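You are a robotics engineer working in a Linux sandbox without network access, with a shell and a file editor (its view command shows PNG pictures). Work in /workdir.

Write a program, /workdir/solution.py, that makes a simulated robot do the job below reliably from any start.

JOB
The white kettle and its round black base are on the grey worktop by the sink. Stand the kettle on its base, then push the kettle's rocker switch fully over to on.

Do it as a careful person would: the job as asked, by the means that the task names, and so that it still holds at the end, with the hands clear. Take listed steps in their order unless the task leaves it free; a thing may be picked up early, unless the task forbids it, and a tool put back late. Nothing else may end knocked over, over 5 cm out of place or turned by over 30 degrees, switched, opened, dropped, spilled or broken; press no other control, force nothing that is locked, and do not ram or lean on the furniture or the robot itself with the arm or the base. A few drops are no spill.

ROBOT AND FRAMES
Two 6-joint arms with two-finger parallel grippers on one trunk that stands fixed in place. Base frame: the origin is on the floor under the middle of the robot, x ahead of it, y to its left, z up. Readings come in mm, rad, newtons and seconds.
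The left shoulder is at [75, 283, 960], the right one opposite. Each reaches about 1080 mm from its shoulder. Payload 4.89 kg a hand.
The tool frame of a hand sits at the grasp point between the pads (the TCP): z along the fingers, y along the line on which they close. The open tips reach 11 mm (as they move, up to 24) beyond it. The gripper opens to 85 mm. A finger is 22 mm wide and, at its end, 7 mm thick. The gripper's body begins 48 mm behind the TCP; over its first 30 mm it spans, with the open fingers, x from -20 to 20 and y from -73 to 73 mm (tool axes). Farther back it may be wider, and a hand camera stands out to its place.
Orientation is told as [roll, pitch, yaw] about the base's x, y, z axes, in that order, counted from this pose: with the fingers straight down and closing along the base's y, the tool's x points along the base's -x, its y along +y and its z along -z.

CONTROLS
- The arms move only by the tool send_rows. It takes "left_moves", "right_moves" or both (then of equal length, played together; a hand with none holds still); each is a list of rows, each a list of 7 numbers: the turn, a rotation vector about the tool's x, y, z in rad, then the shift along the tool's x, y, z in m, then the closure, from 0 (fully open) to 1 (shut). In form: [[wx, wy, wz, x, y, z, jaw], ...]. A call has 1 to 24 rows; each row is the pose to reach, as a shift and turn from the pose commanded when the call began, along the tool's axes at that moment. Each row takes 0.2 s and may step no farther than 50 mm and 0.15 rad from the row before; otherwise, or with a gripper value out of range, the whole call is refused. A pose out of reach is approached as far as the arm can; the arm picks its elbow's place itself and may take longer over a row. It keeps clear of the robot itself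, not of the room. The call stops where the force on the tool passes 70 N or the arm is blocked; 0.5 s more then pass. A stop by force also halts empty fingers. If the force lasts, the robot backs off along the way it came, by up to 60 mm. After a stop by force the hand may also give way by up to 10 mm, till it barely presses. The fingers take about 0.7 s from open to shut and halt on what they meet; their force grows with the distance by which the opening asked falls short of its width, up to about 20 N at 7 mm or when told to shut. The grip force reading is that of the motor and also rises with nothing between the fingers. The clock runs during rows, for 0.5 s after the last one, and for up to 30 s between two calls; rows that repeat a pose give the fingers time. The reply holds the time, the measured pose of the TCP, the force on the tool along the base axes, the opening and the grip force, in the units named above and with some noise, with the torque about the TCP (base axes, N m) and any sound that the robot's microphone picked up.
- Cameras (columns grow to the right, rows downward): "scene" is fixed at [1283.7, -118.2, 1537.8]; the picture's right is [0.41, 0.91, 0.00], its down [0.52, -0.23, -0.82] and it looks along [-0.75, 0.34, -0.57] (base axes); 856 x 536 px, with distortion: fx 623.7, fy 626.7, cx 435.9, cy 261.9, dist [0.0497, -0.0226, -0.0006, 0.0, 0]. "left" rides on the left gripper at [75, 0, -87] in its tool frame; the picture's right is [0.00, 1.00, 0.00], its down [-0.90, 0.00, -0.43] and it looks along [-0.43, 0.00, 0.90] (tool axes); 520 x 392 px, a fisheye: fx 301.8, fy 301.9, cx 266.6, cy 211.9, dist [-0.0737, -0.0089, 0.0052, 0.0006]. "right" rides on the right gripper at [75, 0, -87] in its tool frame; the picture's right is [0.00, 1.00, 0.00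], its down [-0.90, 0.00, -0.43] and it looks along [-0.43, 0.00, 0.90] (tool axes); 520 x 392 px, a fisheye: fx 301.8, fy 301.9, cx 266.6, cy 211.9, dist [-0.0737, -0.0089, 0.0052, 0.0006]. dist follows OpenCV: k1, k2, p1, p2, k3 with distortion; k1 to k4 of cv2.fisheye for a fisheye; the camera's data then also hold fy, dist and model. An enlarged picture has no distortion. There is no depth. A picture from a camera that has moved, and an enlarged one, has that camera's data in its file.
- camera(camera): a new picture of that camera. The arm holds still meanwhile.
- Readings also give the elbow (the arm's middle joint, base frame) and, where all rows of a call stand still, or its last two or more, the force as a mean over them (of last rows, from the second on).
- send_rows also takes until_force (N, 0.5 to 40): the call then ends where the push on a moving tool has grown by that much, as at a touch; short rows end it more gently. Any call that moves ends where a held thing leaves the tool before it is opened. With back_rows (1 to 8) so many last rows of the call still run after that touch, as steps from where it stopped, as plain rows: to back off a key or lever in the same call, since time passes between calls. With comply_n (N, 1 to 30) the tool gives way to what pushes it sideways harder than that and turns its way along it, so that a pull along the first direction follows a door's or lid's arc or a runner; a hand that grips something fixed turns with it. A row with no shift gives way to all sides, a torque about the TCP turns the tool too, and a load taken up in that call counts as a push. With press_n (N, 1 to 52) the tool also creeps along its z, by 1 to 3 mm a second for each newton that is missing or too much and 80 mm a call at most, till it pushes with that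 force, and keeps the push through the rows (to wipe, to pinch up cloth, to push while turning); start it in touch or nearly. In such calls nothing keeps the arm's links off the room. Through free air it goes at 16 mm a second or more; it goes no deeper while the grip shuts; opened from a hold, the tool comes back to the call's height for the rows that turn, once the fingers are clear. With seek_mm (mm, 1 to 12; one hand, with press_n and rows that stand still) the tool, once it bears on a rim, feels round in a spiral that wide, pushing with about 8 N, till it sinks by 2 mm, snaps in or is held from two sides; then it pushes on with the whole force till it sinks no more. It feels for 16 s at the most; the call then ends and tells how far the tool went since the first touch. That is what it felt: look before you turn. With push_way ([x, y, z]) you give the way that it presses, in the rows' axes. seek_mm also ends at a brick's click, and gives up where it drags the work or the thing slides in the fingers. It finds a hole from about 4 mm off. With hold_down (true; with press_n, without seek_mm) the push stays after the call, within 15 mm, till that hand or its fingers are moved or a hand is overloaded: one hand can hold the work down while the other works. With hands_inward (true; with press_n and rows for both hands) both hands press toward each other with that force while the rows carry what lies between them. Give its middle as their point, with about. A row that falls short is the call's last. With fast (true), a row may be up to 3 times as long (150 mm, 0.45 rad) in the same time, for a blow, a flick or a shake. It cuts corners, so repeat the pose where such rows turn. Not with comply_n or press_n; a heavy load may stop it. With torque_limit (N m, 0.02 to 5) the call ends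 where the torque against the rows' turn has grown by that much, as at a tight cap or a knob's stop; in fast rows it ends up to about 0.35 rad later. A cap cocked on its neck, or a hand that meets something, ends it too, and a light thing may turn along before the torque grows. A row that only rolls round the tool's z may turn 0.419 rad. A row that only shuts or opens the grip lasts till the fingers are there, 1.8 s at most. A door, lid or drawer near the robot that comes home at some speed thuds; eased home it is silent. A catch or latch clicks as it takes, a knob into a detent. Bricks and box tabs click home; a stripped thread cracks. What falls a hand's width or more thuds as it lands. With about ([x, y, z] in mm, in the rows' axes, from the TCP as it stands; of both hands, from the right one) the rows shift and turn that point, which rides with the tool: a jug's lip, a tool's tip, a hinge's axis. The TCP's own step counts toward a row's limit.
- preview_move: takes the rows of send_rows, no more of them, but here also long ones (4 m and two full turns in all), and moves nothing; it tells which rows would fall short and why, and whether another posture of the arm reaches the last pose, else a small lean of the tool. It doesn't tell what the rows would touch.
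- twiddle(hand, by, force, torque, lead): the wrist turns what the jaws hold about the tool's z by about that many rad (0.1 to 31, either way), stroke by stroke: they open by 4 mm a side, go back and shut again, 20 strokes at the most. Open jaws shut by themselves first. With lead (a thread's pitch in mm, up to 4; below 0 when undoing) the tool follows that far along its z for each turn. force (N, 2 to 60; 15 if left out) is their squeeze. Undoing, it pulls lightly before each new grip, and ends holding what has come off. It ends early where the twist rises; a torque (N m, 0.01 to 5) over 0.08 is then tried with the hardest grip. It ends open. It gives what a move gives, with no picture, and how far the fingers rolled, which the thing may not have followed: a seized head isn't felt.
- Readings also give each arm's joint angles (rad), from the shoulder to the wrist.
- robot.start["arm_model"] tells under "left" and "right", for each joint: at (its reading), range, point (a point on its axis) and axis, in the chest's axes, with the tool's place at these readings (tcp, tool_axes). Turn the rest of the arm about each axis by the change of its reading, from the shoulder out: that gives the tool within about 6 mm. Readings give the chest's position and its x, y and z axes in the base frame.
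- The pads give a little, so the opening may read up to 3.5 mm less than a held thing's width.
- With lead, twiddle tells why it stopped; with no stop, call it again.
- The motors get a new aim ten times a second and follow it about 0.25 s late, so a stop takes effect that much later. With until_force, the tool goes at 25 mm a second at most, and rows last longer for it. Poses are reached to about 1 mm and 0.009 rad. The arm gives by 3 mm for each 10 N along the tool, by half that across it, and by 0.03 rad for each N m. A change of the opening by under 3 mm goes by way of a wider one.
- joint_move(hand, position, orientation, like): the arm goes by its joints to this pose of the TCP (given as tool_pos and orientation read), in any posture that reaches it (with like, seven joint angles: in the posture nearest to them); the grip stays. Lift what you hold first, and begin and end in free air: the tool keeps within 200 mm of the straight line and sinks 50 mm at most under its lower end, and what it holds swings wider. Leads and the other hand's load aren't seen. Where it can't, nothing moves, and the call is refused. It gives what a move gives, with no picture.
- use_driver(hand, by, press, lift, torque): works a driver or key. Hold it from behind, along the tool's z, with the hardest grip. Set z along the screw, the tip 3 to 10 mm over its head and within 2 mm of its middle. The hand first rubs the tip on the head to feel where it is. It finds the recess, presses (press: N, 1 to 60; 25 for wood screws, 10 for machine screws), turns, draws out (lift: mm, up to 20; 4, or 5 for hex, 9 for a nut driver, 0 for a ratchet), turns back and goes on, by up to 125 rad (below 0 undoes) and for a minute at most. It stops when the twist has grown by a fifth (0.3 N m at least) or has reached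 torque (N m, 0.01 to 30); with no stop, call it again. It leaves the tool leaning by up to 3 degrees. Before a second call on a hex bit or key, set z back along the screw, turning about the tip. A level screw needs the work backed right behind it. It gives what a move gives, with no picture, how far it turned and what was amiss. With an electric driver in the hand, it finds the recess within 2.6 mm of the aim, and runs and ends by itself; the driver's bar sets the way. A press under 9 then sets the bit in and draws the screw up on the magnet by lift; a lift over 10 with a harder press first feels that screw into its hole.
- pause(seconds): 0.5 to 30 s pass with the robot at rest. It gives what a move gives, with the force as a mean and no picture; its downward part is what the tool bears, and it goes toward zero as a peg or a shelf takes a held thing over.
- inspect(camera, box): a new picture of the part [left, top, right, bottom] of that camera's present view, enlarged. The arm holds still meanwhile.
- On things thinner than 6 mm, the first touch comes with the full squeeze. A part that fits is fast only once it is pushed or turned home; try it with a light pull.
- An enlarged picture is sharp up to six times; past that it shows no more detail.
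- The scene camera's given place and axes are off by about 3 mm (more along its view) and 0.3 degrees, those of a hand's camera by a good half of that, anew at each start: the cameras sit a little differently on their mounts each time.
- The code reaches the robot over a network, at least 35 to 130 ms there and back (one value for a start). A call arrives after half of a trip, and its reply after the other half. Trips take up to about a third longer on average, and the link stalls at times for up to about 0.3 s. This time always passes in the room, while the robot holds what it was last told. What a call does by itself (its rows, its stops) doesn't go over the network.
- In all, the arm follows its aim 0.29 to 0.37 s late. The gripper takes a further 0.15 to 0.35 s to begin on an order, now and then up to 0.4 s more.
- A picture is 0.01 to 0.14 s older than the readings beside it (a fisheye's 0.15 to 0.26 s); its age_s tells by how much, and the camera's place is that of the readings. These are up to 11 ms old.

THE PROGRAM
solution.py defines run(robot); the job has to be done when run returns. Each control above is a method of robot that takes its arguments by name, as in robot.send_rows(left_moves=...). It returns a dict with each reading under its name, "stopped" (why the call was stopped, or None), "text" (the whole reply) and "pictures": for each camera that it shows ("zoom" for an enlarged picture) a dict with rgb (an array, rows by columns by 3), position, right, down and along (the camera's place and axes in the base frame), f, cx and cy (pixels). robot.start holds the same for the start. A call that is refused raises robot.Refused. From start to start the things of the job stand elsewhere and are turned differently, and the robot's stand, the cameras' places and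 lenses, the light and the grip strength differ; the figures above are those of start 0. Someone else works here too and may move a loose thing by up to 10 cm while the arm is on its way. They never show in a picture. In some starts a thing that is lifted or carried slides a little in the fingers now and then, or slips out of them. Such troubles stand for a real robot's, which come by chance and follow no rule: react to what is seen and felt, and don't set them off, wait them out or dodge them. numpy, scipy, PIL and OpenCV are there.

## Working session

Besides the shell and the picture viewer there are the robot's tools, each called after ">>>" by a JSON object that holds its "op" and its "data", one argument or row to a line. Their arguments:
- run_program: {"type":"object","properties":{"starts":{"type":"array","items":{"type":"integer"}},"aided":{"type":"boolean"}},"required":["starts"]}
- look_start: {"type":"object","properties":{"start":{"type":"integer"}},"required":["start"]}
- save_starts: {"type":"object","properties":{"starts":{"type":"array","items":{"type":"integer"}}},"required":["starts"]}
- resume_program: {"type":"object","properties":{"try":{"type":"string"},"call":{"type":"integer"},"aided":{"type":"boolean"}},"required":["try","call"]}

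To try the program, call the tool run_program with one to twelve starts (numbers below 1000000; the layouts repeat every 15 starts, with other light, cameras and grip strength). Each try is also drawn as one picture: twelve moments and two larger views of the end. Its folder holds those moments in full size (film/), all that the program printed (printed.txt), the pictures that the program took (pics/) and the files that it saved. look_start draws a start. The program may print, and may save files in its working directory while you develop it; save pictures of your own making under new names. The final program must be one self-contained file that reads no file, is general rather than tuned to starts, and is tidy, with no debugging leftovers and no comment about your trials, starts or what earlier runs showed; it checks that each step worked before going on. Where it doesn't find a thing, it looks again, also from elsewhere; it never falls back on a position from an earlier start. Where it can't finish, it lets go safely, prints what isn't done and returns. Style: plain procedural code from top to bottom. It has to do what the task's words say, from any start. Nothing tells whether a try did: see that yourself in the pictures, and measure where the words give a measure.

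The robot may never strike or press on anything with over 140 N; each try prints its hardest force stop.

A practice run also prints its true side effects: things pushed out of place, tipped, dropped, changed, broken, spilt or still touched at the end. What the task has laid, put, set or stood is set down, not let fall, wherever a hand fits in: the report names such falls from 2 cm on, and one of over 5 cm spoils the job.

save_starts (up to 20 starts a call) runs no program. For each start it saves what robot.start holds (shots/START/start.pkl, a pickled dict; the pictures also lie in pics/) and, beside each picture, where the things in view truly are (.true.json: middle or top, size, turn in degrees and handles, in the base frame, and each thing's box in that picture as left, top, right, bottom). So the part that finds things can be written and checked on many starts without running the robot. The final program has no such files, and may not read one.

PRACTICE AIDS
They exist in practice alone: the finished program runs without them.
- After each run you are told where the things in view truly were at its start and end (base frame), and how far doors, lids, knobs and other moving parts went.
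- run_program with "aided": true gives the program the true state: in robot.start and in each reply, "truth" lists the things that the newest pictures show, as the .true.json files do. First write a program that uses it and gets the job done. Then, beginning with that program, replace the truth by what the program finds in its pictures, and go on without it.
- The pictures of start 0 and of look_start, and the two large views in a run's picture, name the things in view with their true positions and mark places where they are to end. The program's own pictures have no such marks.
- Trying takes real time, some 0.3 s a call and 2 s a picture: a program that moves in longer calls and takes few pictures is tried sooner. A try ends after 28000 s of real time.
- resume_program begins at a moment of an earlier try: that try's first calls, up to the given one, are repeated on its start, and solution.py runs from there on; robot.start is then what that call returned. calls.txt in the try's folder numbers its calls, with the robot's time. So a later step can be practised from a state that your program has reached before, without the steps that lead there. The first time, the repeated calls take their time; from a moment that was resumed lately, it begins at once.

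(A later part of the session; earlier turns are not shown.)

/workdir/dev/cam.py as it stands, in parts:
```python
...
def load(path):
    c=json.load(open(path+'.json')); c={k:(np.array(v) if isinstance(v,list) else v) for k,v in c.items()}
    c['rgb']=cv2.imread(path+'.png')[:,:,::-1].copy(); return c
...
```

View /workdir/dev/v.png

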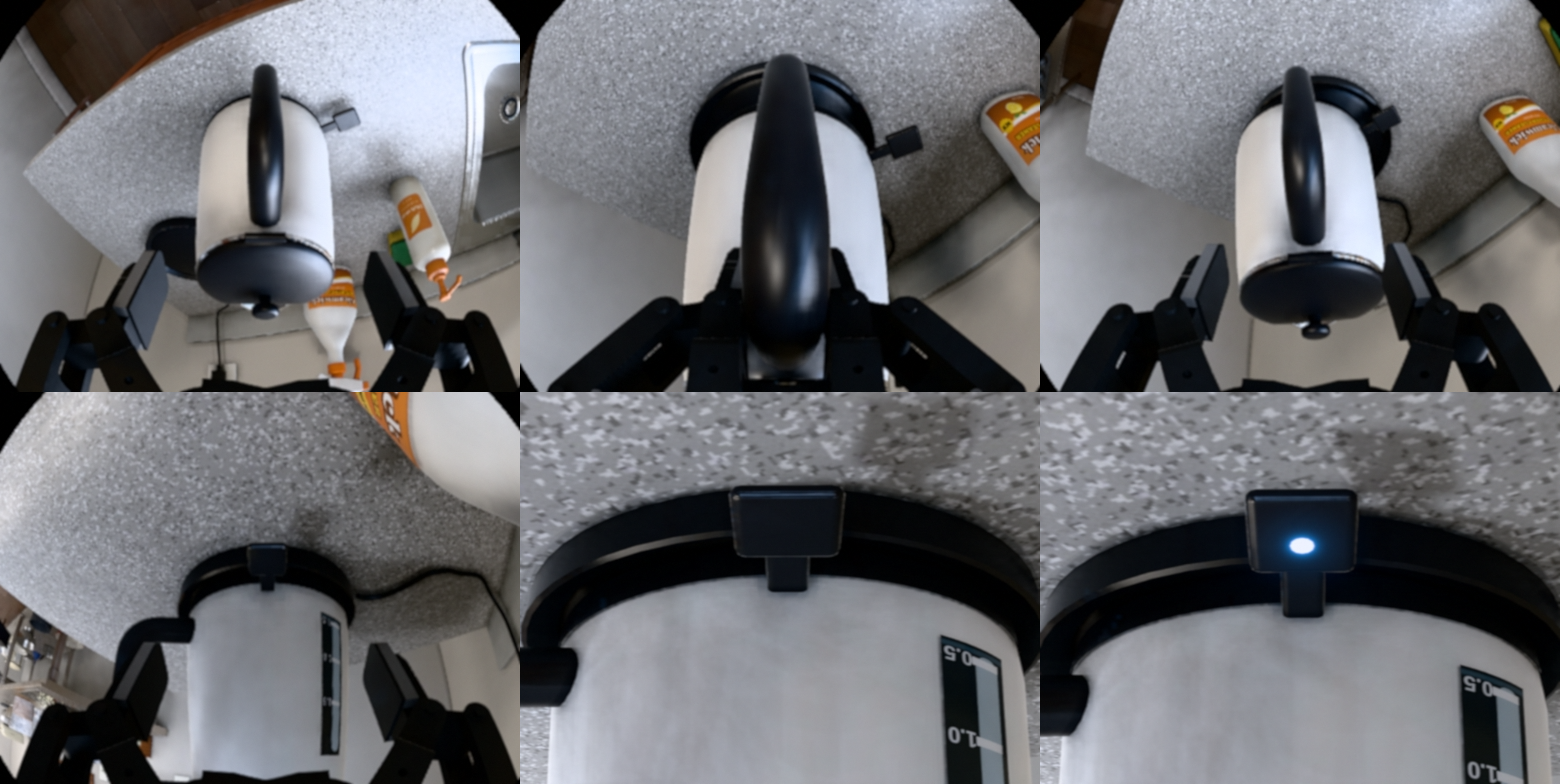

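```bash
cd /workdir; cat > dev/p1_head.py <<'E'
"""Stand the kettle on its base, then push its rocker switch over to on.

Lengths are in mm and angles in rad unless a name says degrees. The kettle's own frame has its
origin in the middle of the foot, x toward the handle and z up.
"""
import cv2
import numpy as np
from scipy.spatial.transform import Rotation

UP = np.array([0.0, 0.0, 1.0])
TOOL_DOWN = np.diag([-1.0, 1.0, -1.0])

WORKTOP_HEIGHT = 910.0
TRAVEL_HEIGHT = 350.0       # over the worktop, clear of all that stands on it
SEAT_HEIGHT = 16.0          # the kettle's foot over the worktop when it stands on its base
CARRY_HEIGHT = 36.0         # the foot over the worktop while carried: just clear of the base's rim
BAR_HEIGHT = 179.0          # the handle's top bar over the foot
GRIP_HEIGHT = 160.0         # the TCP over the foot, with that bar deep between the pads
WALL_RADIUS = 61.0          # where the fingertips bear on the body, so that it cannot swing
SWITCH_ANGLE = np.radians(-60)
SWITCH_PAD = np.array([112.0, 0.0, 26.0])

OPEN, NARROW, SHUT = 0.0, 0.2, 1.0


# ---------------------------------------------------------------- geometry

def turn_about(axis, angle):
    """Rotation matrices for one angle or an array of them."""
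    angle = np.asarray(angle, float)
    matrices = Rotation.from_rotvec(np.outer(angle.ravel(), axis)).as_matrix()
    return matrices.reshape(angle.shape + (3, 3))


def wrap(angle):
    return (angle + np.pi) % (2 * np.pi) - np.pi


def bearing(vector):
    return np.arctan2(vector[1], vector[0])


def facing_in(degrees_down):
    """Tool axes with the fingers pointing along -x and down, and the camera on the +x side."""
    return turn_about([0, 1, 0], np.radians(90 - degrees_down)) @ np.diag([1.0, -1.0, -1.0])


def placed(foot, yaw, positions, rotations):
    """Tool poses given in the kettle's frame, brought into the base frame."""
    turn = turn_about(UP, yaw)
    return foot + (turn @ positions[..., None])[..., 0], turn @ rotations


E
cat > dev/p3_arm.py <<'E'
# ---------------------------------------------------------------- the arms

def make_arm(start, hand):
    """An arm's dimensions, taken from the robot's own model, and its latest reading."""
    model = start["arm_model"][hand]
    points = np.array(model["point"], float) + start["chest position"]
    tcp = np.array(model["tcp"], float) + start["chest position"]
    across = np.array(model["axis"][1], float)
    fingers = np.array(model["tool_axes"][2], float)
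    wrist = points[6] + fingers * ((points[5] - points[6]) @ fingers)

    def span(a, b):
        return np.linalg.norm(np.cross(b - a, across))

    return {"hand": hand, "reading": start, "foot": points[0], "side": -model["axis"][0][2],
            "upper": span(points[1], points[3]), "fore": span(points[3], points[4]),
            "link": span(points[4], wrist), "offset": (wrist - points[0]) @ across,
            "tool": np.linalg.norm(tcp - wrist), "range": np.array(model["range"], float)}


def joints_for(arm, position, rotation):
    """Joint angles (elbow up) for tool poses, and how much reach each leaves to spare."""
    fingers, top = rotation[..., 2], rotation[..., 0]
    wrist = position - arm["tool"] * fingers - arm["foot"]
    radius = np.maximum(np.hypot(wrist[..., 0], wrist[..., 1]), abs(arm["offset"]))
    swing = np.arctan2(wrist[..., 1], wrist[..., 0]) - np.arcsin(arm["offset"] / radius)
    ahead = np.stack([np.cos(swing), np.sin(swing), 0 * swing], -1)
    across = np.cross(UP, ahead)
    link = np.cross(fingers, across)
    link /= np.linalg.norm(link, axis=-1, keepdims=True) + 1e-9
    forearm_end = wrist - arm["link"] * link
    out, high = (forearm_end * ahead).sum(-1), forearm_end[..., 2]
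    upper, fore, stretch = arm["upper"], arm["fore"], np.hypot(out, high)
    elbow = np.arccos(np.clip((stretch ** 2 - upper ** 2 - fore ** 2) / (2 * upper * fore), -1, 1))
    shoulder = np.arctan2(out, high) - np.arctan2(fore * np.sin(elbow), upper + fore * np.cos(elbow))
    bend = shoulder + elbow - np.arctan2(-link[..., 2], (link * ahead).sum(-1))
    tilt = np.arccos(np.clip(-arm["side"] * (fingers * across).sum(-1), -1, 1))
    roll = np.arctan2((np.cross(link, top) * fingers).sum(-1), -(link * top).sum(-1))
    joints = np.stack([-arm["side"] * swing, shoulder, 0 * swing, elbow, bend, tilt,
                       arm["side"] * roll], -1)
    return joints, upper + fore - stretch


def spare_reach(arm, positions, rotations):
    """The least reach to spare along paths of poses; below 0 where the arm cannot follow."""
    joints, spare = joints_for(arm, positions, rotations)
    within = (joints >= arm["range"][:, 0] * 0.99) & (joints <= arm["range"][:, 1] * 0.99)
    steady = within.all(-1) & (np.sin(joints[..., 5]) > 0.4)
    spare = np.where(steady, spare, np.minimum(spare, -1.0)).min(-1)
    jumps = (np.abs(np.diff(joints[..., 6], axis=-1)) > 2.0).any(-1)
    return np.where(jumps, np.minimum(spare, -1.0), spare)


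def felt(arm, name):
    return np.array(arm["reading"][arm["hand"] + "_" + name], float)


def tool_pose(arm):
    rotation = Rotation.from_euler("xyz", felt(arm, "orientation")).as_matrix() @ TOOL_DOWN
    return felt(arm, "tool_pos"), rotation


def follow(robot, arm, positions, rotations, jaw, step=30.0, turn=0.1, **options):
    """Move through the poses in rows of at most that step. Tells whether nothing stopped it."""
    path = [tool_pose(arm)]
    for position, rotation in zip(positions, rotations):
        last_position, last_rotation = path[-1]
        spin = Rotation.from_matrix(last_rotation.T @ rotation).as_rotvec()
        shift = position - last_position
        count = int(max(np.linalg.norm(shift) / step, np.linalg.norm(spin) / turn)) + 1
        for part in np.arange(1, count + 1) / count:
            path.append((last_position + part * shift,
                         last_rotation @ Rotation.from_rotvec(part * spin).as_matrix()))
    origin, axes = path[0]
    for first in range(1, len(path), 24):
        batch = path[first:first + 24]
        rows = [[*Rotation.from_matrix(axes.T @ rotation).as_rotvec().tolist(),
                 *(axes.T @ (position - origin) / 1000).tolist(), jaw] for position, rotation in batch]
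        arm["reading"] = robot.send_rows(**{arm["hand"] + "_moves": rows}, **options)
        if arm["reading"]["stopped"]:
            return False
        origin, axes = batch[-1]
    return True


def shift_by(robot, arm, shift, jaw, **options):
    position, rotation = tool_pose(arm)
    return follow(robot, arm, [position + shift], [rotation], jaw, **options)


def set_jaw(robot, arm, jaw):
    arm["reading"] = robot.send_rows(**{arm["hand"] + "_moves": [[0, 0, 0, 0, 0, 0, jaw]]})


def weight_held(robot, arm):
    arm["reading"] = robot.pause(seconds=0.6)
    return -felt(arm, "ft_force")[2]


def overhead(arm, position, rotation):
    """A place at travel height above this one, drawn toward the arm as far as its reach needs."""
    above = np.array([position[0], position[1], max(position[2], WORKTOP_HEIGHT + TRAVEL_HEIGHT)])
    inward = (arm["foot"] - above) * [1, 1, 0]
    for _ in range(40):
        if joints_for(arm, above, rotation)[1] > 15:
            break
        above = above + 10 * inward / np.linalg.norm(inward)
    return above


def rise(robot, arm):
    position, rotation = tool_pose(arm)
    if position[2] < WORKTOP_HEIGHT + TRAVEL_HEIGHT - 10:
        follow(robot, arm, [overhead(arm, position, rotation)], [rotation], OPEN)


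def travel(robot, arm, position, rotation):
    """Bring the empty hand to a pose by way of travel height. Tells whether it got there."""
    rise(robot, arm)
    above = overhead(arm, position, rotation)
    try:
        arm["reading"] = robot.joint_move(
            hand=arm["hand"], position=above.tolist(),
            orientation=Rotation.from_matrix(rotation @ TOOL_DOWN).as_euler("xyz").tolist(),
            like=joints_for(arm, above, rotation)[0].tolist())
    except robot.Refused:
        return False
    if arm["reading"]["stopped"]:
        return False
    follow(robot, arm, [position], [rotation], OPEN)
    return np.linalg.norm(felt(arm, "tool_pos") - position) < 10


def park(robot, arm):
    """Draw a hand back beside its own shoulder, out of the way and out of the pictures."""
    place = np.array([arm["foot"][0] + 260, arm["foot"][1], WORKTOP_HEIGHT + TRAVEL_HEIGHT + 40])
    if np.linalg.norm(felt(arm, "tool_pos") - place) > 20:
        travel(robot, arm, place, TOOL_DOWN)


E
cat > dev/p4_plan.py <<'E'
# ---------------------------------------------------------------- planning

HAND_BALLS = np.array([[0, 0, 0, 25], [0, 45, -50, 30], [0, -45, -50, 30], [0, 0, -90, 45],
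                       [75, 0, -87, 30], [-50, 0, -95, 30], [0, 0, -160, 45], [0, 0, -242, 70]], float)
KETTLE_BALLS = np.array([[0, 0, 60, 80], [126, 0, 90, 14], [56, -97, 26, 18]], float)


def clearance(balls, positions, rotations, obstacles):
    """The least gap, along paths of poses, between balls that ride along and upright cylinders."""
    centres = positions[..., None, :] + balls[:, :3] @ np.swapaxes(rotations, -1, -2)
    gap = np.full(positions.shape[:-2], 1000.0)
    for place, radius, height in obstacles:
        beside = np.linalg.norm(centres[..., :2] - place[:2], axis=-1) - radius
        above = centres[..., 2] - place[2] - height
        gap = np.minimum(gap, (np.maximum(beside, above) - balls[:, 3]).min((-1, -2)))
    return gap


def merit(arm, positions, rotations, obstacles):
    """How good paths of the tool are: reach to spare and room around the hand."""
    spare = spare_reach(arm, positions, rotations)
    room = clearance(HAND_BALLS, positions, rotations, obstacles)
    return np.where(spare > 4, 0.5 * np.minimum(spare - 60, 0) + 3 * np.minimum(room - 40, 0), -np.inf)


def grip_path(down, roll, lean):
    """Tool poses in the kettle's frame, from a view of the handle down to the grip on its top bar.

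    The hand points `down` degrees below level and is rolled about the bar by `roll` degrees. Where
    reach is short, it leans over the lid by `lean` degrees more at the top of the path.
    """
    axes = facing_in(down)
    grip = np.array([WALL_RADIUS - 21 * axes[0, 2] + 11 * axes[0, 0], 0.0, GRIP_HEIGHT])
    back = np.array([120.0, 85.0, 50.0, 25.0, 0.0])
    positions = grip - np.outer(back, axes[:, 2]) - np.outer(np.maximum(back - 50, 0), [lean / 70, 0, 0])
    rolled = turn_about([1, 0, 0], np.radians(roll))
    bar = BAR_HEIGHT * UP
    return bar + (positions - bar) @ rolled.T, rolled @ facing_in(down + lean * back / 120)


def switch_path(down, aside):
    """Tool poses in the kettle's frame, from a view of the switch to the shut tips on its pad."""
    axes = turn_about(UP, np.radians(aside)) @ facing_in(down)
    touch = SWITCH_PAD - 23 * axes[:, 2] - 11 * axes[:, 0]
    view = touch + 12 * UP - 80 * axes[:, 2]
    positions = np.array([view + 170 * UP, view, touch + 12 * UP, touch])
    return placed(np.zeros(3), SWITCH_ANGLE, positions, np.array([axes] * 4))


def plan_press(arm, foot, yaws, obstacles):
    """For each yaw of the kettle, the merit and the shape of the best way to its switch."""
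    shapes = [(down, aside) for down in (70, 60, 50, 40) for aside in (0, -20, -40, 20)]
    merits = np.array([merit(arm, *placed(foot, yaws[:, None], *switch_path(down, aside)), obstacles)
                       - 0.4 * abs(down - 65) - 0.3 * abs(aside) for down, aside in shapes])
    return merits.max(0), [shapes[best] for best in merits.argmax(0)]


def carry_path(kettle, goal, height, turn, bulge):
    """Places of the foot and yaws of the kettle, lifted to a height and on its way to the goal."""
    part = np.linspace(0, 1, 11)
    way = (goal - kettle["foot"]) * [1, 1, 0]
    sideways = np.cross(UP, way) / (np.linalg.norm(way) + 1e-6)
    feet = kettle["foot"] + np.outer(part, way) + np.outer(bulge * np.sin(np.pi * part), sideways)
    feet[:, 2] = height
    return feet, kettle["yaw"] + np.multiply.outer(turn, part)


def plan_carry(arm, kettle, goal, height, turns, end_merits, obstacles):
    """The best grip, turn and way by which this arm takes the kettle to the goal, or None."""
    best = {"merit": -np.inf}
    for down in (60, 65, 70, 75, 80, 85):
        for roll in (0, 15, -15, 30, -30):
            paths = [grip_path(down, roll, lean) for lean in (0, 15, 30)]
            cost = np.array([0.0, 3.0, 6.0])
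            picks = [merit(arm, *placed(kettle["foot"], kettle["yaw"], *path), obstacles)
                     for path in paths] - cost
            if picks.max() < best["merit"] or np.isinf(picks.max()):
                continue
            leaves = [merit(arm, *placed(goal, kettle["yaw"] + turns[:, None], *path), obstacles)
                      for path in paths] - cost[:, None]
            for bulge in (0, 60, -60, 120, -120):
                feet, yaws = carry_path(kettle, goal, height, turns, bulge)
                room = clearance(KETTLE_BALLS, np.broadcast_to(feet, yaws.shape + (3,)),
                                 turn_about(UP, yaws), obstacles)
                merits = (merit(arm, *placed(feet, yaws, paths[0][0][-1], paths[0][1][-1]), obstacles)
                          + picks.max() + leaves.max(0) + end_merits + 3 * np.minimum(room - 40, 0)
                          - 0.5 * abs(down - 72) - 0.6 * abs(roll) - 0.2 * abs(bulge) - 3 * np.abs(turns))
                i = merits.argmax()
                if merits[i] > best["merit"]:
                    best = {"merit": merits[i], "arm": arm, "goal": goal, "height": height,
                            "turn": turns[i], "bulge": bulge, "pick": paths[picks.argmax()],
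                            "leave": paths[leaves[:, i].argmax()], "shape": (down, roll)}
    return best if "arm" in best else None


def plan_move(arms, kettle, base, obstacles):
    """A carry onto the base; failing that, a turn on the spot that brings the handle into reach."""
    turns = np.radians(np.arange(-200, 201, 10))
    seat = base + SEAT_HEIGHT * UP
    plans = []
    for arm in arms:
        presses = plan_press(arm, seat, kettle["yaw"] + turns, obstacles)[0]
        plans.append(plan_carry(arm, kettle, seat, base[2] + CARRY_HEIGHT, turns, presses, obstacles))
    if not any(plans):
        nearest = min(arms, key=lambda arm: np.linalg.norm(arm["foot"] - base))
        away = np.abs(wrap(kettle["yaw"] + turns - bearing(nearest["foot"] - kettle["foot"])))
        gain = np.where(np.abs(turns) > 0.4, -20 * np.maximum(away - 1.0, 0), -np.inf)
        plans = [plan_carry(arm, kettle, kettle["foot"], kettle["foot"][2] + 15, turns, gain, obstacles)
                 for arm in arms]
    return max(filter(None, plans), key=lambda plan: plan["merit"], default=None)


E
cat > dev/t2.py <<'E'
for f in ['p1_head','p3_arm','p4_plan']: exec(open(f'dev/{f}.py').read())
import json, pickle, time
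def tr(i):
    T={}
    for c in ['scene','left','right']:
        for t in json.load(open(f'shots/{i}/pics/000_{c}.true.json'))['things']: T[t['name']]=t
    return T
np.set_printoptions(precision=2, suppress=True, linewidth=200)
soap={0:(663,536),1:(663,536),2:(663,536),3:(663,536),4:(663,607),5:(628,571),6:(628,571),7:(699,501),8:(699,501),9:(830,-20),10:(663,536),11:(663,607),12:(699,501),13:(699,501),14:(663,607)}
for i in range(15):
    s=pickle.load(open(f'shots/{i}/start.pkl','rb')); T=tr(i)
    arms=[make_arm(s,h) for h in ('left','right')]
    if i==0:
        for a in arms: print(joints_for(a,*tool_pose(a)), felt(a,'joint angles'))
    a=np.radians(T['kettle']['yaw']); C=np.array(T['kettle']['centre'],float)-31.5*np.array([np.cos(a),np.sin(a),0]); C[2]=910
    B=np.array(T['kettle base']['top'],float); B[2]=910
    S=np.array([*soap[i],910.]); obs=[(S,45,205),(S+([254,0,0] if i!=9 else [180,-180,0]),60,280)]
    t=time.time(); p=plan_move(arms,dict(foot=C,yaw=a),B,obs)
    if p is None: print(i,None); continue
    pm=plan_press(p['arm'],B+16*UP,np.array([a+p['turn']]),obs)
    print(i,'%.1fs'%(time.time()-t),p['arm']['hand'],p['shape'],'merit %.0f'%p['merit'],'yaw %.0f -> %.0f'%(np.degrees(a),np.degrees(a+p['turn'])),p['bulge'],p['goal'],pm)
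E
python3 dev/t2.py
```

```text
(array([-0.11, -0.21,  0.  ,  1.43,  1.22,  1.57, -0.11]), np.float64(198.45083818820171)) [-0.11 -0.2   0.    1.43  1.22  1.57 -0.11]
(array([ 0.54, -0.05,  0.  ,  1.38,  1.33,  1.57,  0.54]), np.float64(186.51537910590412)) [ 0.55 -0.05  0.    1.38  1.33  1.57  0.55]
0 0.2s left (70, 0) merit -7 yaw 127 -> 197 0 [940. 259. 926.] (array([-2.]), [(60, 0)])
1 0.2s left (60, 15) merit -29 yaw 153 -> 193 0 [1033.  243.  926.] (array([-12.]), [(50, 20)])
2 0.2s left (70, 0) merit -7 yaw 119 -> 199 0 [940. 259. 926.] (array([-2.]), [(60, 0)])
3 0.2s left (70, 0) merit -7 yaw 136 -> 206 0 [917. 264. 926.] (array([-2.]), [(70, 0)])
4 0.1s left (75, 15) merit -22 yaw -62 -> -132 0 [940. 330. 926.] (array([-2.]), [(70, 0)])
5 0.2s left (65, 0) merit -20 yaw 45 -> 205 0 [945. 289. 926.] (array([-2.]), [(60, 0)])
6 0.1s left (75, 0) merit -17 yaw 45 -> 195 0 [905. 294. 926.] (array([-2.]), [(70, 0)])
7 0.2s left (85, 0) merit -50 yaw -26 -> -146 0 [727.69 157.81 910.  ] (array([-2.]), [(60, 0)])
8 0.2s left (60, 0) merit -14 yaw -134 -> -174 0 [989. 140. 926.] (array([-6.]), [(50, 0)])
9 0.2s right (70, 0) merit -3 yaw -155 -> -155 0 [ 792. -545.  926.] (array([-2.]), [(70, 0)])
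10 0.1s left (70, 0) merit -6 yaw 133 -> 193 0 [940. 259. 926.] (array([-2.]), [(60, 0)])
11 0.2s left (70, 0) merit -6 yaw 145 -> 195 0 [940. 330. 926.] (array([-2.]), [(60, 0)])
12 0.3s left (60, 0) merit -8 yaw -158 -> -158 0 [976. 224. 926.] (array([-2.]), [(60, 0)])
13 0.2s left (85, 30) merit -35 yaw -50 -> -140 0 [976. 223. 926.] (array([-2.]), [(60, 0)])
14 0.2s left (70, 0) merit -5 yaw -127 -> -157 0 [940. 330. 926.] (array([-2.]), [(60, 0)])
```

```bash
cd /workdir; cat > dev/aided_main.py <<'E'
import pickle
LOG = []
THINGS = {}
def snap(robot, cam, tag, arm=None):
    r = robot.camera(camera=cam)
    T = {t['name']: t for t in (r['truth']['things'] if isinstance(r['truth'], dict) else r['truth'])}
    THINGS.update(T)
    LOG.append(dict(tag=tag, pic=r['pictures'][cam], truth=dict(THINGS), seen=list(T), reading={k: v for k, v in r.items() if k not in ('pictures', 'truth', 'text')}, hand=arm and arm['hand']))
    k = THINGS['kettle']; a = np.radians(k['yaw'])
    C = np.array(k['centre'], float) - 31.5*np.array([np.cos(a), np.sin(a), 0]); C[2] = k['foot_top_z'][0]
    b = THINGS['kettle base']; B = np.array(b.get('top', b.get('centre')), float); B[2] = 910
    print(f"  {r['time_s']:.0f}s {tag}: kettle {C.round()} {k['yaw']} tilt {k['tilt']} base {B[:2]}")
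    return dict(foot=C, yaw=a), B
def job(robot):
    arms = [make_arm(robot.start, h) for h in ('left', 'right')]
    kettle, base = snap(robot, 'scene', 'start')
    for attempt in range(5):
        obs = [(np.array([*THINGS[n]['centre'][:2], 910.]), r, h) for n, r, h in (('dish soap bottle', 45, 205), ('spray bottle', 60, 280)) if n in THINGS]
        plan = plan_move(arms, kettle, base, obs)
        if not plan: print('no plan'); return
        arm = plan['arm']; h = arm['hand']; print('plan', h, plan['shape'], round(plan['merit']), plan['goal'])
        for other in arms:
            if other is not arm: park(robot, other)
        P, R = placed(kettle['foot'], kettle['yaw'], *plan['pick'])
        if not travel(robot, arm, P[0], R[0]): print('travel failed', arm['reading']['stopped'])
        k2, base = snap(robot, h, 'look', arm)
        if np.linalg.norm(k2['foot']-kettle['foot']) > 10 or abs(wrap(k2['yaw']-kettle['yaw'])) > 0.1:
            print('MOVED'); kettle, base = snap(robot, 'scene', 'moved'); continue
        follow(robot, arm, P[1:3], R[1:3], NARROW)
        if not follow(robot, arm, P[3:], R[3:], NARROW, step=8, until_force=8): print('approach stopped')
        set_jaw(robot, arm, SHUT)
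        feet, yaws = carry_path(kettle, plan['goal'], plan['height'], plan['turn'], plan['bulge'])
        P, R = placed(feet, yaws, plan['pick'][0][-1], plan['pick'][1][-1])
        ok = follow(robot, arm, P[:1], R[:1], SHUT, step=8)
        w = weight_held(robot, arm); print('lift', w, felt(arm, 'wrist_torque'), felt(arm, 'finger_gap'), felt(arm, 'finger_force'))
        if ok:
            ok = follow(robot, arm, P[1:], R[1:], SHUT, step=15, turn=0.07)
        if ok:
            w = weight_held(robot, arm); print('over', w, felt(arm, 'wrist_torque'), felt(arm, 'finger_gap'), felt(arm, 'finger_force'))
            snap(robot, h, 'held', arm)
            shift_by(robot, arm, UP*(plan['goal'][2]-plan['height']-5), SHUT, step=1.5, until_force=12)
            print('set', felt(arm, 'ft_force'), (felt(arm, 'tool_pos')-P[-1]).round(1))
            set_jaw(robot, arm, NARROW)
            P, R = placed(plan['goal'], yaws[-1], *plan['leave'])
            follow(robot, arm, P[-2::-1], R[-2::-1], NARROW)
        else:
            print('SLIP', arm['reading']['stopped'], felt(arm, 'ft_force'), felt(arm, 'finger_gap'), felt(arm, 'tool_pos'))
            snap(robot, h, 'slip', arm); snap(robot, 'scene', 'slipscene')
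            set_jaw(robot, arm, OPEN)
            shift_by(robot, arm, -100*tool_pose(arm)[1][:, 2], OPEN)
        set_jaw(robot, arm, OPEN)
        kettle, base = snap(robot, h, 'after', arm)
        kettle, base = snap(robot, 'scene', 'afterscene')
        if np.linalg.norm((kettle['foot']-base)[:2]) < 7: break
    shape = plan_press(arm, kettle['foot'], np.array([kettle['yaw']]), obs)[1][0]
    P, R = placed(kettle['foot'], kettle['yaw'], *switch_path(*shape))
    follow(robot, arm, P[:2], R[:2], OPEN)
    snap(robot, h, 'switch', arm)
    follow(robot, arm, P[2:3], R[2:3], SHUT); set_jaw(robot, arm, SHUT)
    shift_by(robot, arm, -32*UP, SHUT, step=1.5, until_force=7)
    print('press', (felt(arm, 'tool_pos')-P[-1]).round(1), felt(arm, 'ft_force'), 'click' in arm['reading']['text'])
    follow(robot, arm, P[2:0:-1], R[2:0:-1], SHUT); set_jaw(robot, arm, OPEN)
    snap(robot, h, 'lamp', arm)
    follow(robot, arm, P[:1], R[:1], OPEN)
def run(robot):
    try: job(robot)
    finally: pickle.dump(LOG, open('log.pkl', 'wb'))
E
cat dev/p1_head.py dev/p3_arm.py dev/p4_plan.py dev/aided_main.py > solution.py
```

```text
(no output)
```

>>> {"op": "run_program", "data": {
  "starts": [4,5,7,13],
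  "aided": true
}}

```text
start 4: the program crashed; ended at 0 s after 1 calls; force stops 0; side effects: none; picture: runs/009_start4/film.png
truly, at the start (base frame, mm): kettle middle [761.0, 207.0, 1008.0], turned -62.0 degrees; kettle base top [940.0, 330.0, 927.0], turned -135.0 degrees; kettle switch middle [687.0, 139.0, 932.0], turned to -0.0 degrees (shut 0.0, open 14.0); kettle lid middle [748.0, 231.0, 1109.0], turned to -0.0 degrees (shut 0.0, open 82.0)
truly, at the end (base frame, mm): kettle middle [761.0, 207.0, 1008.0], turned -62.0 degrees; kettle base top [940.0, 330.0, 927.0], turned -135.0 degrees; kettle switch middle [687.0, 139.0, 932.0], turned to -0.0 degrees (shut 0.0, open 14.0); kettle lid middle [748.0, 231.0, 1109.0], turned to -0.0 degrees (shut 0.0, open 82.0)
truly, parts that move: kettle switch turns from 0 (shut) to 14 (open) degrees: -0 at the start, -0 to -0 on the way, -0 at the end; kettle lid turns from 0 (shut) to 82 (open) degrees: -0 at the start, -0 to -0 on the way, -0 at the end
Traceback (most recent call last):
  File "solution.py", line 371, in run
    try: job(robot)
         ~~~^^^^^^^
  File "solution.py", line 321, in job
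    kettle, base = snap(robot, 'scene', 'start')
                   ~~~~^^^^^^^^^^^^^^^^^^^^^^^^^
  File "solution.py", line 317, in snap
    print(f"  {r['time_s']:.0f}s {tag}: kettle {C.round()} {k['yaw']} tilt {k['tilt']} base {B[:2]}")
               ~^^^^^^^^^^
KeyError: 'time_s'

start 5: the program crashed; ended at 0 s after 1 calls; force stops 0; side effects: none; picture: runs/009_start5/film.png
truly, at the start (base frame, mm): kettle middle [701.0, 247.0, 1008.0], turned 45.0 degrees; kettle base top [945.0, 289.0, 927.0], turned 136.0 degrees; kettle switch middle [786.0, 195.0, 932.0], turned to -0.0 degrees (shut 0.0, open 14.0); kettle lid middle [681.0, 228.0, 1109.0], turned to -0.0 degrees (shut 0.0, open 82.0); dish soap pump middle [620.0, 568.0, 1101.0], slid to -0.0 (shut 0.0, open 12.0); dish soap bottle middle [628.0, 571.0, 996.0], turned -20.0 degrees
truly, at the end (base frame, mm): kettle middle [701.0, 247.0, 1008.0], turned 45.0 degrees; kettle base top [945.0, 289.0, 927.0], turned 136.0 degrees; kettle switch middle [786.0, 195.0, 932.0], turned to -0.0 degrees (shut 0.0, open 14.0); kettle lid middle [681.0, 228.0, 1109.0], turned to -0.0 degrees (shut 0.0, open 82.0); dish soap pump middle [620.0, 568.0, 1101.0], slid to -0.0 (shut 0.0, open 12.0); dish soap bottle middle [628.0, 571.0, 996.0], turned -20.0 degrees
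truly, parts that move: kettle switch turns from 0 (shut) to 14 (open) degrees: -0 at the start, -0 to -0 on the way, -0 at the end; kettle lid turns from 0 (shut) to 82 (open) degrees: -0 at the start, -0 to -0 on the way, -0 at the end; dish soap pump slides from 0 (shut) to 12 (open) mm: -0 at the start, -0 to -0 on the way, -0 at the end
Traceback (most recent call last):
  File "solution.py", line 371, in run
    try: job(robot)
         ~~~^^^^^^^
  File "solution.py", line 321, in job
    kettle, base = snap(robot, 'scene', 'start')
                   ~~~~^^^^^^^^^^^^^^^^^^^^^^^^^
  File "solution.py", line 317, in snap
    print(f"  {r['time_s']:.0f}s {tag}: kettle {C.round()} {k['yaw']} tilt {k['tilt']} base {B[:2]}")
               ~^^^^^^^^^^
KeyError: 'time_s'

start 7: the program crashed; ended at 0 s after 1 calls; force stops 0; side effects: none; picture: runs/009_start7/film.png
truly, at the start (base frame, mm): kettle middle [756.0, 144.0, 1008.0], turned -26.0 degrees; kettle base top [976.0, 223.0, 927.0], turned -135.0 degrees; kettle switch middle [735.0, 47.0, 932.0], turned to -0.0 degrees (shut 0.0, open 14.0); kettle lid middle [731.0, 157.0, 1109.0], turned to -0.0 degrees (shut 0.0, open 82.0); dish soap pump middle [690.0, 498.0, 1101.0], slid to -0.0 (shut 0.0, open 12.0)
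truly, at the end (base frame, mm): kettle middle [756.0, 144.0, 1008.0], turned -26.0 degrees; kettle base top [976.0, 223.0, 927.0], turned -135.0 degrees; kettle switch middle [735.0, 47.0, 932.0], turned to -0.0 degrees (shut 0.0, open 14.0); kettle lid middle [731.0, 157.0, 1109.0], turned to -0.0 degrees (shut 0.0, open 82.0); dish soap pump middle [690.0, 498.0, 1101.0], slid to -0.0 (shut 0.0, open 12.0)
truly, parts that move: kettle switch turns from 0 (shut) to 14 (open) degrees: -0 at the start, -0 to -0 on the way, -0 at the end; kettle lid turns from 0 (shut) to 82 (open) degrees: -0 at the start, -0 to -0 on the way, -0 at the end; dish soap pump slides from 0 (shut) to 12 (open) mm: -0 at the start, -0 to -0 on the way, -0 at the end
Traceback (most recent call last):
  File "solution.py", line 371, in run
    try: job(robot)
         ~~~^^^^^^^
  File "solution.py", line 321, in job
    kettle, base = snap(robot, 'scene', 'start')
                   ~~~~^^^^^^^^^^^^^^^^^^^^^^^^^
  File "solution.py", line 317, in snap
    print(f"  {r['time_s']:.0f}s {tag}: kettle {C.round()} {k['yaw']} tilt {k['tilt']} base {B[:2]}")
               ~^^^^^^^^^^
KeyError: 'time_s'

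start 13: the program crashed; ended at 0 s after 1 calls; force stops 0; side effects: none; picture: runs/009_start13/film.png
truly, at the start (base frame, mm): kettle middle [737.0, 97.0, 1008.0], turned -50.0 degrees; kettle base top [976.0, 223.0, 927.0], turned -135.0 degrees; kettle switch middle [678.0, 16.0, 932.0], turned to -0.0 degrees (shut 0.0, open 14.0); kettle lid middle [719.0, 119.0, 1109.0], turned to -0.0 degrees (shut 0.0, open 82.0); dish soap pump middle [690.0, 498.0, 1101.0], slid to -0.0 (shut 0.0, open 12.0)
truly, at the end (base frame, mm): kettle middle [737.0, 97.0, 1008.0], turned -50.0 degrees; kettle base top [976.0, 223.0, 927.0], turned -135.0 degrees; kettle switch middle [678.0, 16.0, 932.0], turned to -0.0 degrees (shut 0.0, open 14.0); kettle lid middle [719.0, 119.0, 1109.0], turned to -0.0 degrees (shut 0.0, open 82.0); dish soap pump middle [690.0, 498.0, 1101.0], slid to -0.0 (shut 0.0, open 12.0)
truly, parts that move: kettle switch turns from 0 (shut) to 14 (open) degrees: -0 at the start, -0 to -0 on the way, -0 at the end; kettle lid turns from 0 (shut) to 82 (open) degrees: -0 at the start, -0 to -0 on the way, -0 at the end; dish soap pump slides from 0 (shut) to 12 (open) mm: -0 at the start, -0 to -0 on the way, -0 at the end
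Traceback (most recent call last):
  File "solution.py", line 371, in run
    try: job(robot)
         ~~~^^^^^^^
  File "solution.py", line 321, in job
    kettle, base = snap(robot, 'scene', 'start')
                   ~~~~^^^^^^^^^^^^^^^^^^^^^^^^^
  File "solution.py", line 317, in snap
    print(f"  {r['time_s']:.0f}s {tag}: kettle {C.round()} {k['yaw']} tilt {k['tilt']} base {B[:2]}")
               ~^^^^^^^^^^
KeyError: 'time_s'
```

```bash
cd /workdir; sed -i "s/{r\['time_s'\]:.0f}s //; s/reading={k: v for k, v in r.items() if k not in ('pictures', 'truth', 'text')}/reading=arm and {k: v for k, v in arm['reading'].items() if k not in ('pictures', 'truth', 'text')}/" dev/aided_main.py
python3 - <<'E'
s=open('/workdir/dev/aided_main.py').read()
s="import builtins\nOUT=open('notes.txt','w')\ndef print(*a): builtins.print(*a,file=OUT,flush=True)\n"+s
open('/workdir/dev/aided_main.py','w').write(s)
E
cat dev/p1_head.py dev/p3_arm.py dev/p4_plan.py dev/aided_main.py > solution.py
```

```text
(no output)
```

>>> {"op": "run_program", "data": {
  "starts": [4,5,7,13],
  "aided": true
}}

```text
start 4: the program ran to its end; ended at 54 s after 29 calls; force stops 0; side effects: none; picture: runs/010_start4/film.png
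truly, at the start (base frame, mm): kettle middle [761.0, 207.0, 1008.0], turned -62.0 degrees; kettle base top [940.0, 330.0, 927.0], turned -135.0 degrees; kettle switch middle [687.0, 139.0, 932.0], turned to -0.0 degrees (shut 0.0, open 14.0); kettle lid middle [748.0, 231.0, 1109.0], turned to -0.0 degrees (shut 0.0, open 82.0)
truly, at the end (base frame, mm): kettle middle [923.0, 307.0, 1024.0], turned -134.0 degrees; kettle switch middle [838.0, 357.0, 939.0], turned to 14.0 degrees (shut 0.0, open 14.0); kettle lid middle [943.0, 327.0, 1125.0], turned to -0.0 degrees (shut 0.0, open 82.0); spray bottle trigger middle [908.0, 642.0, 1135.0], turned to -0.0 degrees (shut 0.0, open 20.0); dish soap pump middle [655.0, 604.0, 1101.0], slid to -0.0 (shut 0.0, open 12.0); kettle base middle [940.0, 330.0, 921.0], turned -45.0 degrees; spray bottle middle [918.0, 607.0, 1045.0], turned -75.0 degrees; dish soap bottle middle [663.0, 607.0, 996.0], turned -20.0 degrees; kettle base plug middle [1215.0, 466.0, 1101.0], turned -45.0 degrees; kettle base cord middle [1147.0, 441.0, 948.0]
truly, parts that move: kettle switch turns from 0 (shut) to 14 (open) degrees: -0 at the start, -0 to 14 on the way, 14 at the end; kettle lid turns from 0 (shut) to 82 (open) degrees: -0 at the start, -0 to -0 on the way, -0 at the end; spray bottle trigger turns from 0 (shut) to 20 (open) degrees: -0 at the start, -0 to -0 on the way, -0 at the end; dish soap pump slides from 0 (shut) to 12 (open) mm: -0 at the start, -0 to -0 on the way, -0 at the end

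start 5: the program ran to its end; ended at 58 s after 32 calls; force stops 0; side effects: dish soap pump was pressed out of turn; something was spilt; picture: runs/010_start5/film.png
truly, at the start (base frame, mm): kettle middle [701.0, 247.0, 1008.0], turned 45.0 degrees; kettle base top [945.0, 289.0, 927.0], turned 136.0 degrees; kettle switch middle [786.0, 195.0, 932.0], turned to -0.0 degrees (shut 0.0, open 14.0); kettle lid middle [681.0, 228.0, 1109.0], turned to -0.0 degrees (shut 0.0, open 82.0); dish soap pump middle [620.0, 568.0, 1101.0], slid to -0.0 (shut 0.0, open 12.0); dish soap bottle middle [628.0, 571.0, 996.0], turned -20.0 degrees
truly, at the end (base frame, mm): kettle middle [915.0, 279.0, 1024.0], turned -165.0 degrees; kettle switch middle [868.0, 365.0, 939.0], turned to 14.0 degrees (shut 0.0, open 14.0); kettle lid middle [942.0, 285.0, 1125.0], turned to -0.0 degrees (shut 0.0, open 82.0); spray bottle trigger middle [873.0, 607.0, 1135.0], turned to -0.0 degrees (shut 0.0, open 20.0); spray bottle middle [882.0, 571.0, 1045.0], turned -75.0 degrees; dish soap pump middle [620.0, 568.0, 1101.0], slid to -0.0 (shut 0.0, open 12.0); kettle base middle [945.0, 289.0, 921.0], turned -134.0 degrees; dish soap bottle middle [628.0, 571.0, 996.0], turned -20.0 degrees; kettle base cord middle [1097.0, 304.0, 969.0]; sponge middle [742.0, 672.0, 926.0]
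truly, parts that move: kettle switch turns from 0 (shut) to 14 (open) degrees: -0 at the start, -0 to 14 on the way, 14 at the end; kettle lid turns from 0 (shut) to 82 (open) degrees: -0 at the start, -0 to -0 on the way, -0 at the end; dish soap pump slides from 0 (shut) to 12 (open) mm: -0 at the start, -0 to 11.9 on the way, -0 at the end; spray bottle trigger turns from 0 (shut) to 20 (open) degrees: -0 at the start, -0 to -0 on the way, -0 at the end

start 7: the program ran to its end; ended at 171 s after 103 calls; force stops 0; side effects: spilled 3 ml or g; kettle base was pushed out of place; dish soap pump was pressed out of turn; something was spilt; picture: runs/010_start7/film.png
truly, at the start (base frame, mm): kettle middle [756.0, 144.0, 1008.0], turned -26.0 degrees; kettle base top [976.0, 223.0, 927.0], turned -135.0 degrees; kettle switch middle [735.0, 47.0, 932.0], turned to -0.0 degrees (shut 0.0, open 14.0); kettle lid middle [731.0, 157.0, 1109.0], turned to -0.0 degrees (shut 0.0, open 82.0); dish soap pump middle [690.0, 498.0, 1101.0], slid to -0.0 (shut 0.0, open 12.0)
truly, at the end (base frame, mm): kettle middle [958.0, 248.0, 1008.0], turned 171.0 degrees; kettle base top [1157.0, 274.0, 927.0], turned -104.0 degrees; kettle switch middle [950.0, 347.0, 932.0], turned to 0.0 degrees (shut 0.0, open 14.0); spray bottle trigger middle [943.0, 536.0, 1135.0], turned to -0.0 degrees (shut 0.0, open 20.0); kettle lid middle [985.0, 243.0, 1109.0], turned to -0.0 degrees (shut 0.0, open 82.0); spray bottle middle [953.0, 501.0, 1045.0], turned -74.0 degrees; dish soap pump middle [690.0, 497.0, 1101.0], slid to -0.0 (shut 0.0, open 12.0); dish soap bottle middle [699.0, 500.0, 996.0], turned -20.0 degrees; sponge middle [813.0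, 601.0, 926.0]; kettle base middle [1157.0, 274.0, 921.0], turned -14.0 degrees; kettle base cord middle [1223.0, 366.0, 949.0]
truly, parts that move: kettle switch turns from 0 (shut) to 14 (open) degrees: -0 at the start, -0 to -0 on the way, 0 at the end; kettle lid turns from 0 (shut) to 82 (open) degrees: -0 at the start, -0 to -0 on the way, -0 at the end; dish soap pump slides from 0 (shut) to 12 (open) mm: -0 at the start, -0 to 12 on the way, -0 at the end; spray bottle trigger turns from 0 (shut) to 20 (open) degrees: -0 at the start, -0 to -0 on the way, -0 at the end

start 13: the program ran to its end; ended at 55 s after 31 calls; force stops 0; side effects: none; picture: runs/010_start13/film.png
truly, at the start (base frame, mm): kettle middle [737.0, 97.0, 1008.0], turned -50.0 degrees; kettle base top [976.0, 223.0, 927.0], turned -135.0 degrees; kettle switch middle [678.0, 16.0, 932.0], turned to -0.0 degrees (shut 0.0, open 14.0); kettle lid middle [719.0, 119.0, 1109.0], turned to -0.0 degrees (shut 0.0, open 82.0); dish soap pump middle [690.0, 498.0, 1101.0], slid to -0.0 (shut 0.0, open 12.0)
truly, at the end (base frame, mm): kettle middle [956.0, 202.0, 1024.0], turned -141.0 degrees; kettle switch middle [877.0, 262.0, 939.0], turned to 14.0 degrees (shut 0.0, open 14.0); kettle lid middle [978.0, 219.0, 1125.0], turned to -0.0 degrees (shut 0.0, open 82.0); dish soap pump middle [690.0, 498.0, 1101.0], slid to -0.0 (shut 0.0, open 12.0); spray bottle trigger middle [944.0, 536.0, 1135.0], turned to -0.0 degrees (shut 0.0, open 20.0); spray bottle middle [953.0, 501.0, 1045.0], turned -75.0 degrees; kettle base middle [976.0, 223.0, 921.0], turned -45.0 degrees; dish soap bottle middle [699.0, 501.0, 996.0], turned -20.0 degrees; kettle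 base plug middle [1250.0, 359.0, 1101.0], turned -45.0 degrees; sponge middle [813.0, 601.0, 926.0]
truly, parts that move: kettle switch turns from 0 (shut) to 14 (open) degrees: -0 at the start, -0 to 14 on the way, 14 at the end; kettle lid turns from 0 (shut) to 82 (open) degrees: -0 at the start, -0 to -0 on the way, -0 at the end; dish soap pump slides from 0 (shut) to 12 (open) mm: -0 at the start, -0 to -0 on the way, -0 at the end; spray bottle trigger turns from 0 (shut) to 20 (open) degrees: -0 at the start, -0 to -0 on the way, -0 at the end
```

```bash
cd /workdir; for d in runs/010_*; do echo == $d; cat $d/notes.txt; done
```

```text
== runs/010_start13
  start: kettle [717. 121. 910.] -50.0 tilt 0 base [976. 223.]
plan left (85, 30) -35 [976. 223. 926.]
  look: kettle [717. 121. 910.] -50.0 tilt 0 base [976. 223.]
approach stopped
lift 14.2 [-0.57 -0.56  0.  ] 23.8 41.4
over 14.0 [-0.59  0.6   0.02] 23.0 41.7
  held: kettle [982. 221. 935.] -143.0 tilt 2 base [976. 223.]
set [ 0.3  1.  -7.3] [ -1.1   1.  -10.9]
  after: kettle [980. 222. 926.] -141.0 tilt 0 base [976. 223.]
  afterscene: kettle [980. 222. 926.] -141.0 tilt 0 base [976. 223.]
  switch: kettle [980. 222. 926.] -141.0 tilt 0 base [976. 223.]
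press [ -1.4  -0.7 -10.2] [-0.2 -0.2  0.2] True
  lamp: kettle [980. 222. 926.] -141.0 tilt 0 base [976. 223.]
== runs/010_start4
  start: kettle [746. 235. 910.] -62.0 tilt 0 base [940. 330.]
plan left (75, 15) -22 [940. 330. 926.]
  look: kettle [746. 235. 910.] -62.0 tilt 0 base [940. 330.]
lift 13.7 [-0.85 -0.45  0.01] 24.4 29.4
over 14.3 [-0.67  0.59  0.02] 24.4 29.5
  held: kettle [945. 329. 943.] -132.0 tilt 1 base [940. 330.]
set [ 0.3 -1.  -9.4] [ -0.5  -1.  -18.4]
  after: kettle [945. 330. 926.] -134.0 tilt 0 base [940. 330.]
  afterscene: kettle [945. 330. 926.] -134.0 tilt 0 base [940. 330.]
  switch: kettle [945. 330. 926.] -134.0 tilt 0 base [940. 330.]
press [ -0.7  -0.3 -10.1] [ 0.2 -0.7  1.3] True
  lamp: kettle [945. 330. 926.] -134.0 tilt 0 base [940. 330.]
== runs/010_start5
  start: kettle [679. 225. 910.] 45.0 tilt 0 base [945. 289.]
plan left (70, 0) -17 [945. 289. 926.]
  look: kettle [679. 225. 910.] 45.0 tilt 0 base [945. 289.]
lift 14.7 [ 0.64 -0.65 -0.01] 22.5 38.4
over 13.4 [-0.24  0.84  0.  ] 22.5 38.6
  held: kettle [945. 288. 946.] -165.0 tilt 0 base [945. 289.]
set [-0.4 -0.9 -8.5] [ -0.9  -2.  -22.1]
  after: kettle [945. 287. 926.] -165.0 tilt 0 base [945. 289.]
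  afterscene: kettle [945. 287. 926.] -165.0 tilt 0 base [945. 289.]
  switch: kettle [945. 287. 926.] -165.0 tilt 0 base [945. 289.]
press [ -2.    1.2 -10.4] [ 0.6 -0.2  0.8] True
  lamp: kettle [945. 287. 926.] -165.0 tilt 0 base [945. 289.]
== runs/010_start7
  start: kettle [728. 158. 910.] -26.0 tilt 0 base [976. 223.]
plan left (85, 0) -50 [727.68798754 157.80869112 910.        ]
  look: kettle [728. 158. 910.] -26.0 tilt 0 base [976. 223.]
lift 14.1 [-0.33 -0.74  0.03] 21.6 20.6
over 11.0 [-0.11  0.13 -0.02] 22.3 15.9
  held: kettle [723. 158. 909.] -146.0 tilt 8 base [976. 223.]
set [ 0.  -1.1 -9.6] [-4.4  0.1 -2. ]
  after: kettle [717. 161. 910.] -152.0 tilt 0 base [976. 223.]
  afterscene: kettle [717. 161. 910.] -152.0 tilt 0 base [976. 223.]
plan left (60, 0) -9 [976. 223. 926.]
  look: kettle [717. 161. 910.] -152.0 tilt 0 base [976. 223.]
lift 12.2 [-0.26  0.55 -0.02] 23.7 20.0
over -28.6 [-0.05  0.76  0.06] 25.7 8.9
  held: kettle [920. 209. 902.] -163.0 tilt 47 base [1000.  231.]
set [-0.6 -0.5 -2.4] [-3.3 -1.4 25. ]
  after: kettle [811. 187. 910.] 176.0 tilt 0 base [1000.  231.]
  afterscene: kettle [811. 187. 910.] 176.0 tilt 0 base [1000.  231.]
plan left (60, 0) -15 [1000.  231.  926.]
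  look: kettle [811. 187. 910.] 176.0 tilt 0 base [1000.  231.]
lift 13.1 [0.12 0.57 0.03] 23.1 20.3
over -2.4 [-0.29  0.59 -0.07] 23.1 20.7
  held: kettle [973. 219. 903.] -164.0 tilt 22 base [1091.  276.]
set [-2.5 -1.5 -5.6] [-5.7 -1.5 13.8]
  after: kettle [943. 189. 910.] -152.0 tilt 0 base [1091.  276.]
  afterscene: kettle [943. 189. 910.] -152.0 tilt 0 base [1091.  276.]
plan left (60, 30) -71 [1091.  276.  926.]
  look: kettle [943. 189. 910.] -152.0 tilt 0 base [1091.  276.]
lift 14.1 [-0.51  0.58  0.02] 24.3 20.3
over -22.7 [-0.84  1.66  0.23] 31.0 10.1
  held: kettle [1028.  249.  902.] -135.0 tilt 45 base [1108.  285.]
set [-0.5  0.2 -6.8] [-9.2 -2.4 26.6]
  after: kettle [940. 240. 910.] 180.0 tilt 0 base [1108.  285.]
  afterscene: kettle [940. 240. 910.] 180.0 tilt 0 base [1108.  285.]
plan left (60, 30) -90 [1108.  285.  926.]
  look: kettle [940. 240. 910.] 180.0 tilt 0 base [1108.  285.]
lift 0.9 [-0.07  0.08  0.22] 23.9 20.6
over -34.4 [-0.06  0.93 -0.03] 41.1 13.7
  held: kettle [1065.  233.  903.] -164.0 tilt 39 base [1156.  278.]
set [-1.8 -0.3  1.2] [-10.9  -6.8  29.5]
  after: kettle [989. 243. 910.] 171.0 tilt 0 base [1157.  274.]
  afterscene: kettle [989. 243. 910.] 171.0 tilt 0 base [1157.  274.]
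  switch: kettle [989. 243. 910.] 171.0 tilt 0 base [1157.  274.]
press [ 7.7  3.2 32.2] [0.4 0.5 0.2] False
  lamp: kettle [989. 243. 910.] 171.0 tilt 0 base [1157.  274.]
```

```bash
cd /workdir; ls runs/010_start5/film; cut -c1-60 runs/010_start5/calls.txt | tr '\n' ';'; python3 - <<'E'
import cv2, numpy as np, pickle
a=cv2.imread('runs/010_start5/film.png')[:600]; b=cv2.imread('runs/010_start7/film.png')[:600]
cv2.imwrite('dev/v.png',np.vstack([a,b]))
for l in pickle.load(open('runs/010_start5/log.pkl','rb')):
    if l['reading']: print(l['tag'], l['reading']['left_tool_pos'], l['reading']['left_elbow'], l['reading']['left_joint angles'], l['truth']['dish soap pump']['now'])
E
```

```text
00_0s.png
01_0s.png
02_5s.png
03_11s.png
04_18s.png
05_25s.png
06_38s.png
07_41s.png
08_47s.png
09_53s.png
10_58s.png
11_58s.png
1 0.1 s camera;2 1.3 s send_rows;3 3.2 s joint_move;4 4.0 s send_rows;5 5.1 s send_rows;6 8.5 s joint_move;7 9.8 s send_rows;8 9.8 s camera;9 11.3 s send_rows;10 14.1 s send_rows;11 15.8 s send_rows;12 18.5 s send_rows;13 19.6 s pause;14 25.3 s send_rows;15 29.2 s send_rows;16 30.3 s pause;17 30.4 s camera;18 34.4 s send_rows;19 37.8 s send_rows;20 39.7 s send_rows;21 41.0 s send_rows;22 41.0 s camera;23 41.1 s camera;24 45.2 s send_rows;25 45.2 s camera;26 47.1 s send_rows;27 48.0 s send_rows;28 53.1 s send_rows;29 54.6 s send_rows;30 56.5 s send_rows;31 56.5 s camera;32 58.4 s send_rows;look [741.0, 288.7, 1182.5] [230.6, 406.3, 1347.2] [0.042, 0.414, 0.0, 1.004, 1.536, 1.698, -2.321] -0.0
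held [867.7, 267.7, 1104.5] [307.2, 399.1, 1306.8] [0.056, 0.628, 0.0, 0.953, 1.913, 1.679, 0.297] -0.0
after [830.0, 259.5, 1197.4] [280.4, 396.2, 1321.4] [0.068, 0.546, 0.0, 0.845, 1.723, 1.681, 0.311] -0.0
switch [839.1, 393.5, 1056.2] [261.4, 469.5, 1332.5] [-0.279, 0.506, 0.0, 1.304, 2.082, 1.117, -1.002] -0.0
lamp [836.7, 397.3, 1054.3] [257.1, 470.9, 1332.3] [-0.284, 0.503, 0.0, 1.314, 2.084, 1.117, -1.009] -0.0
```

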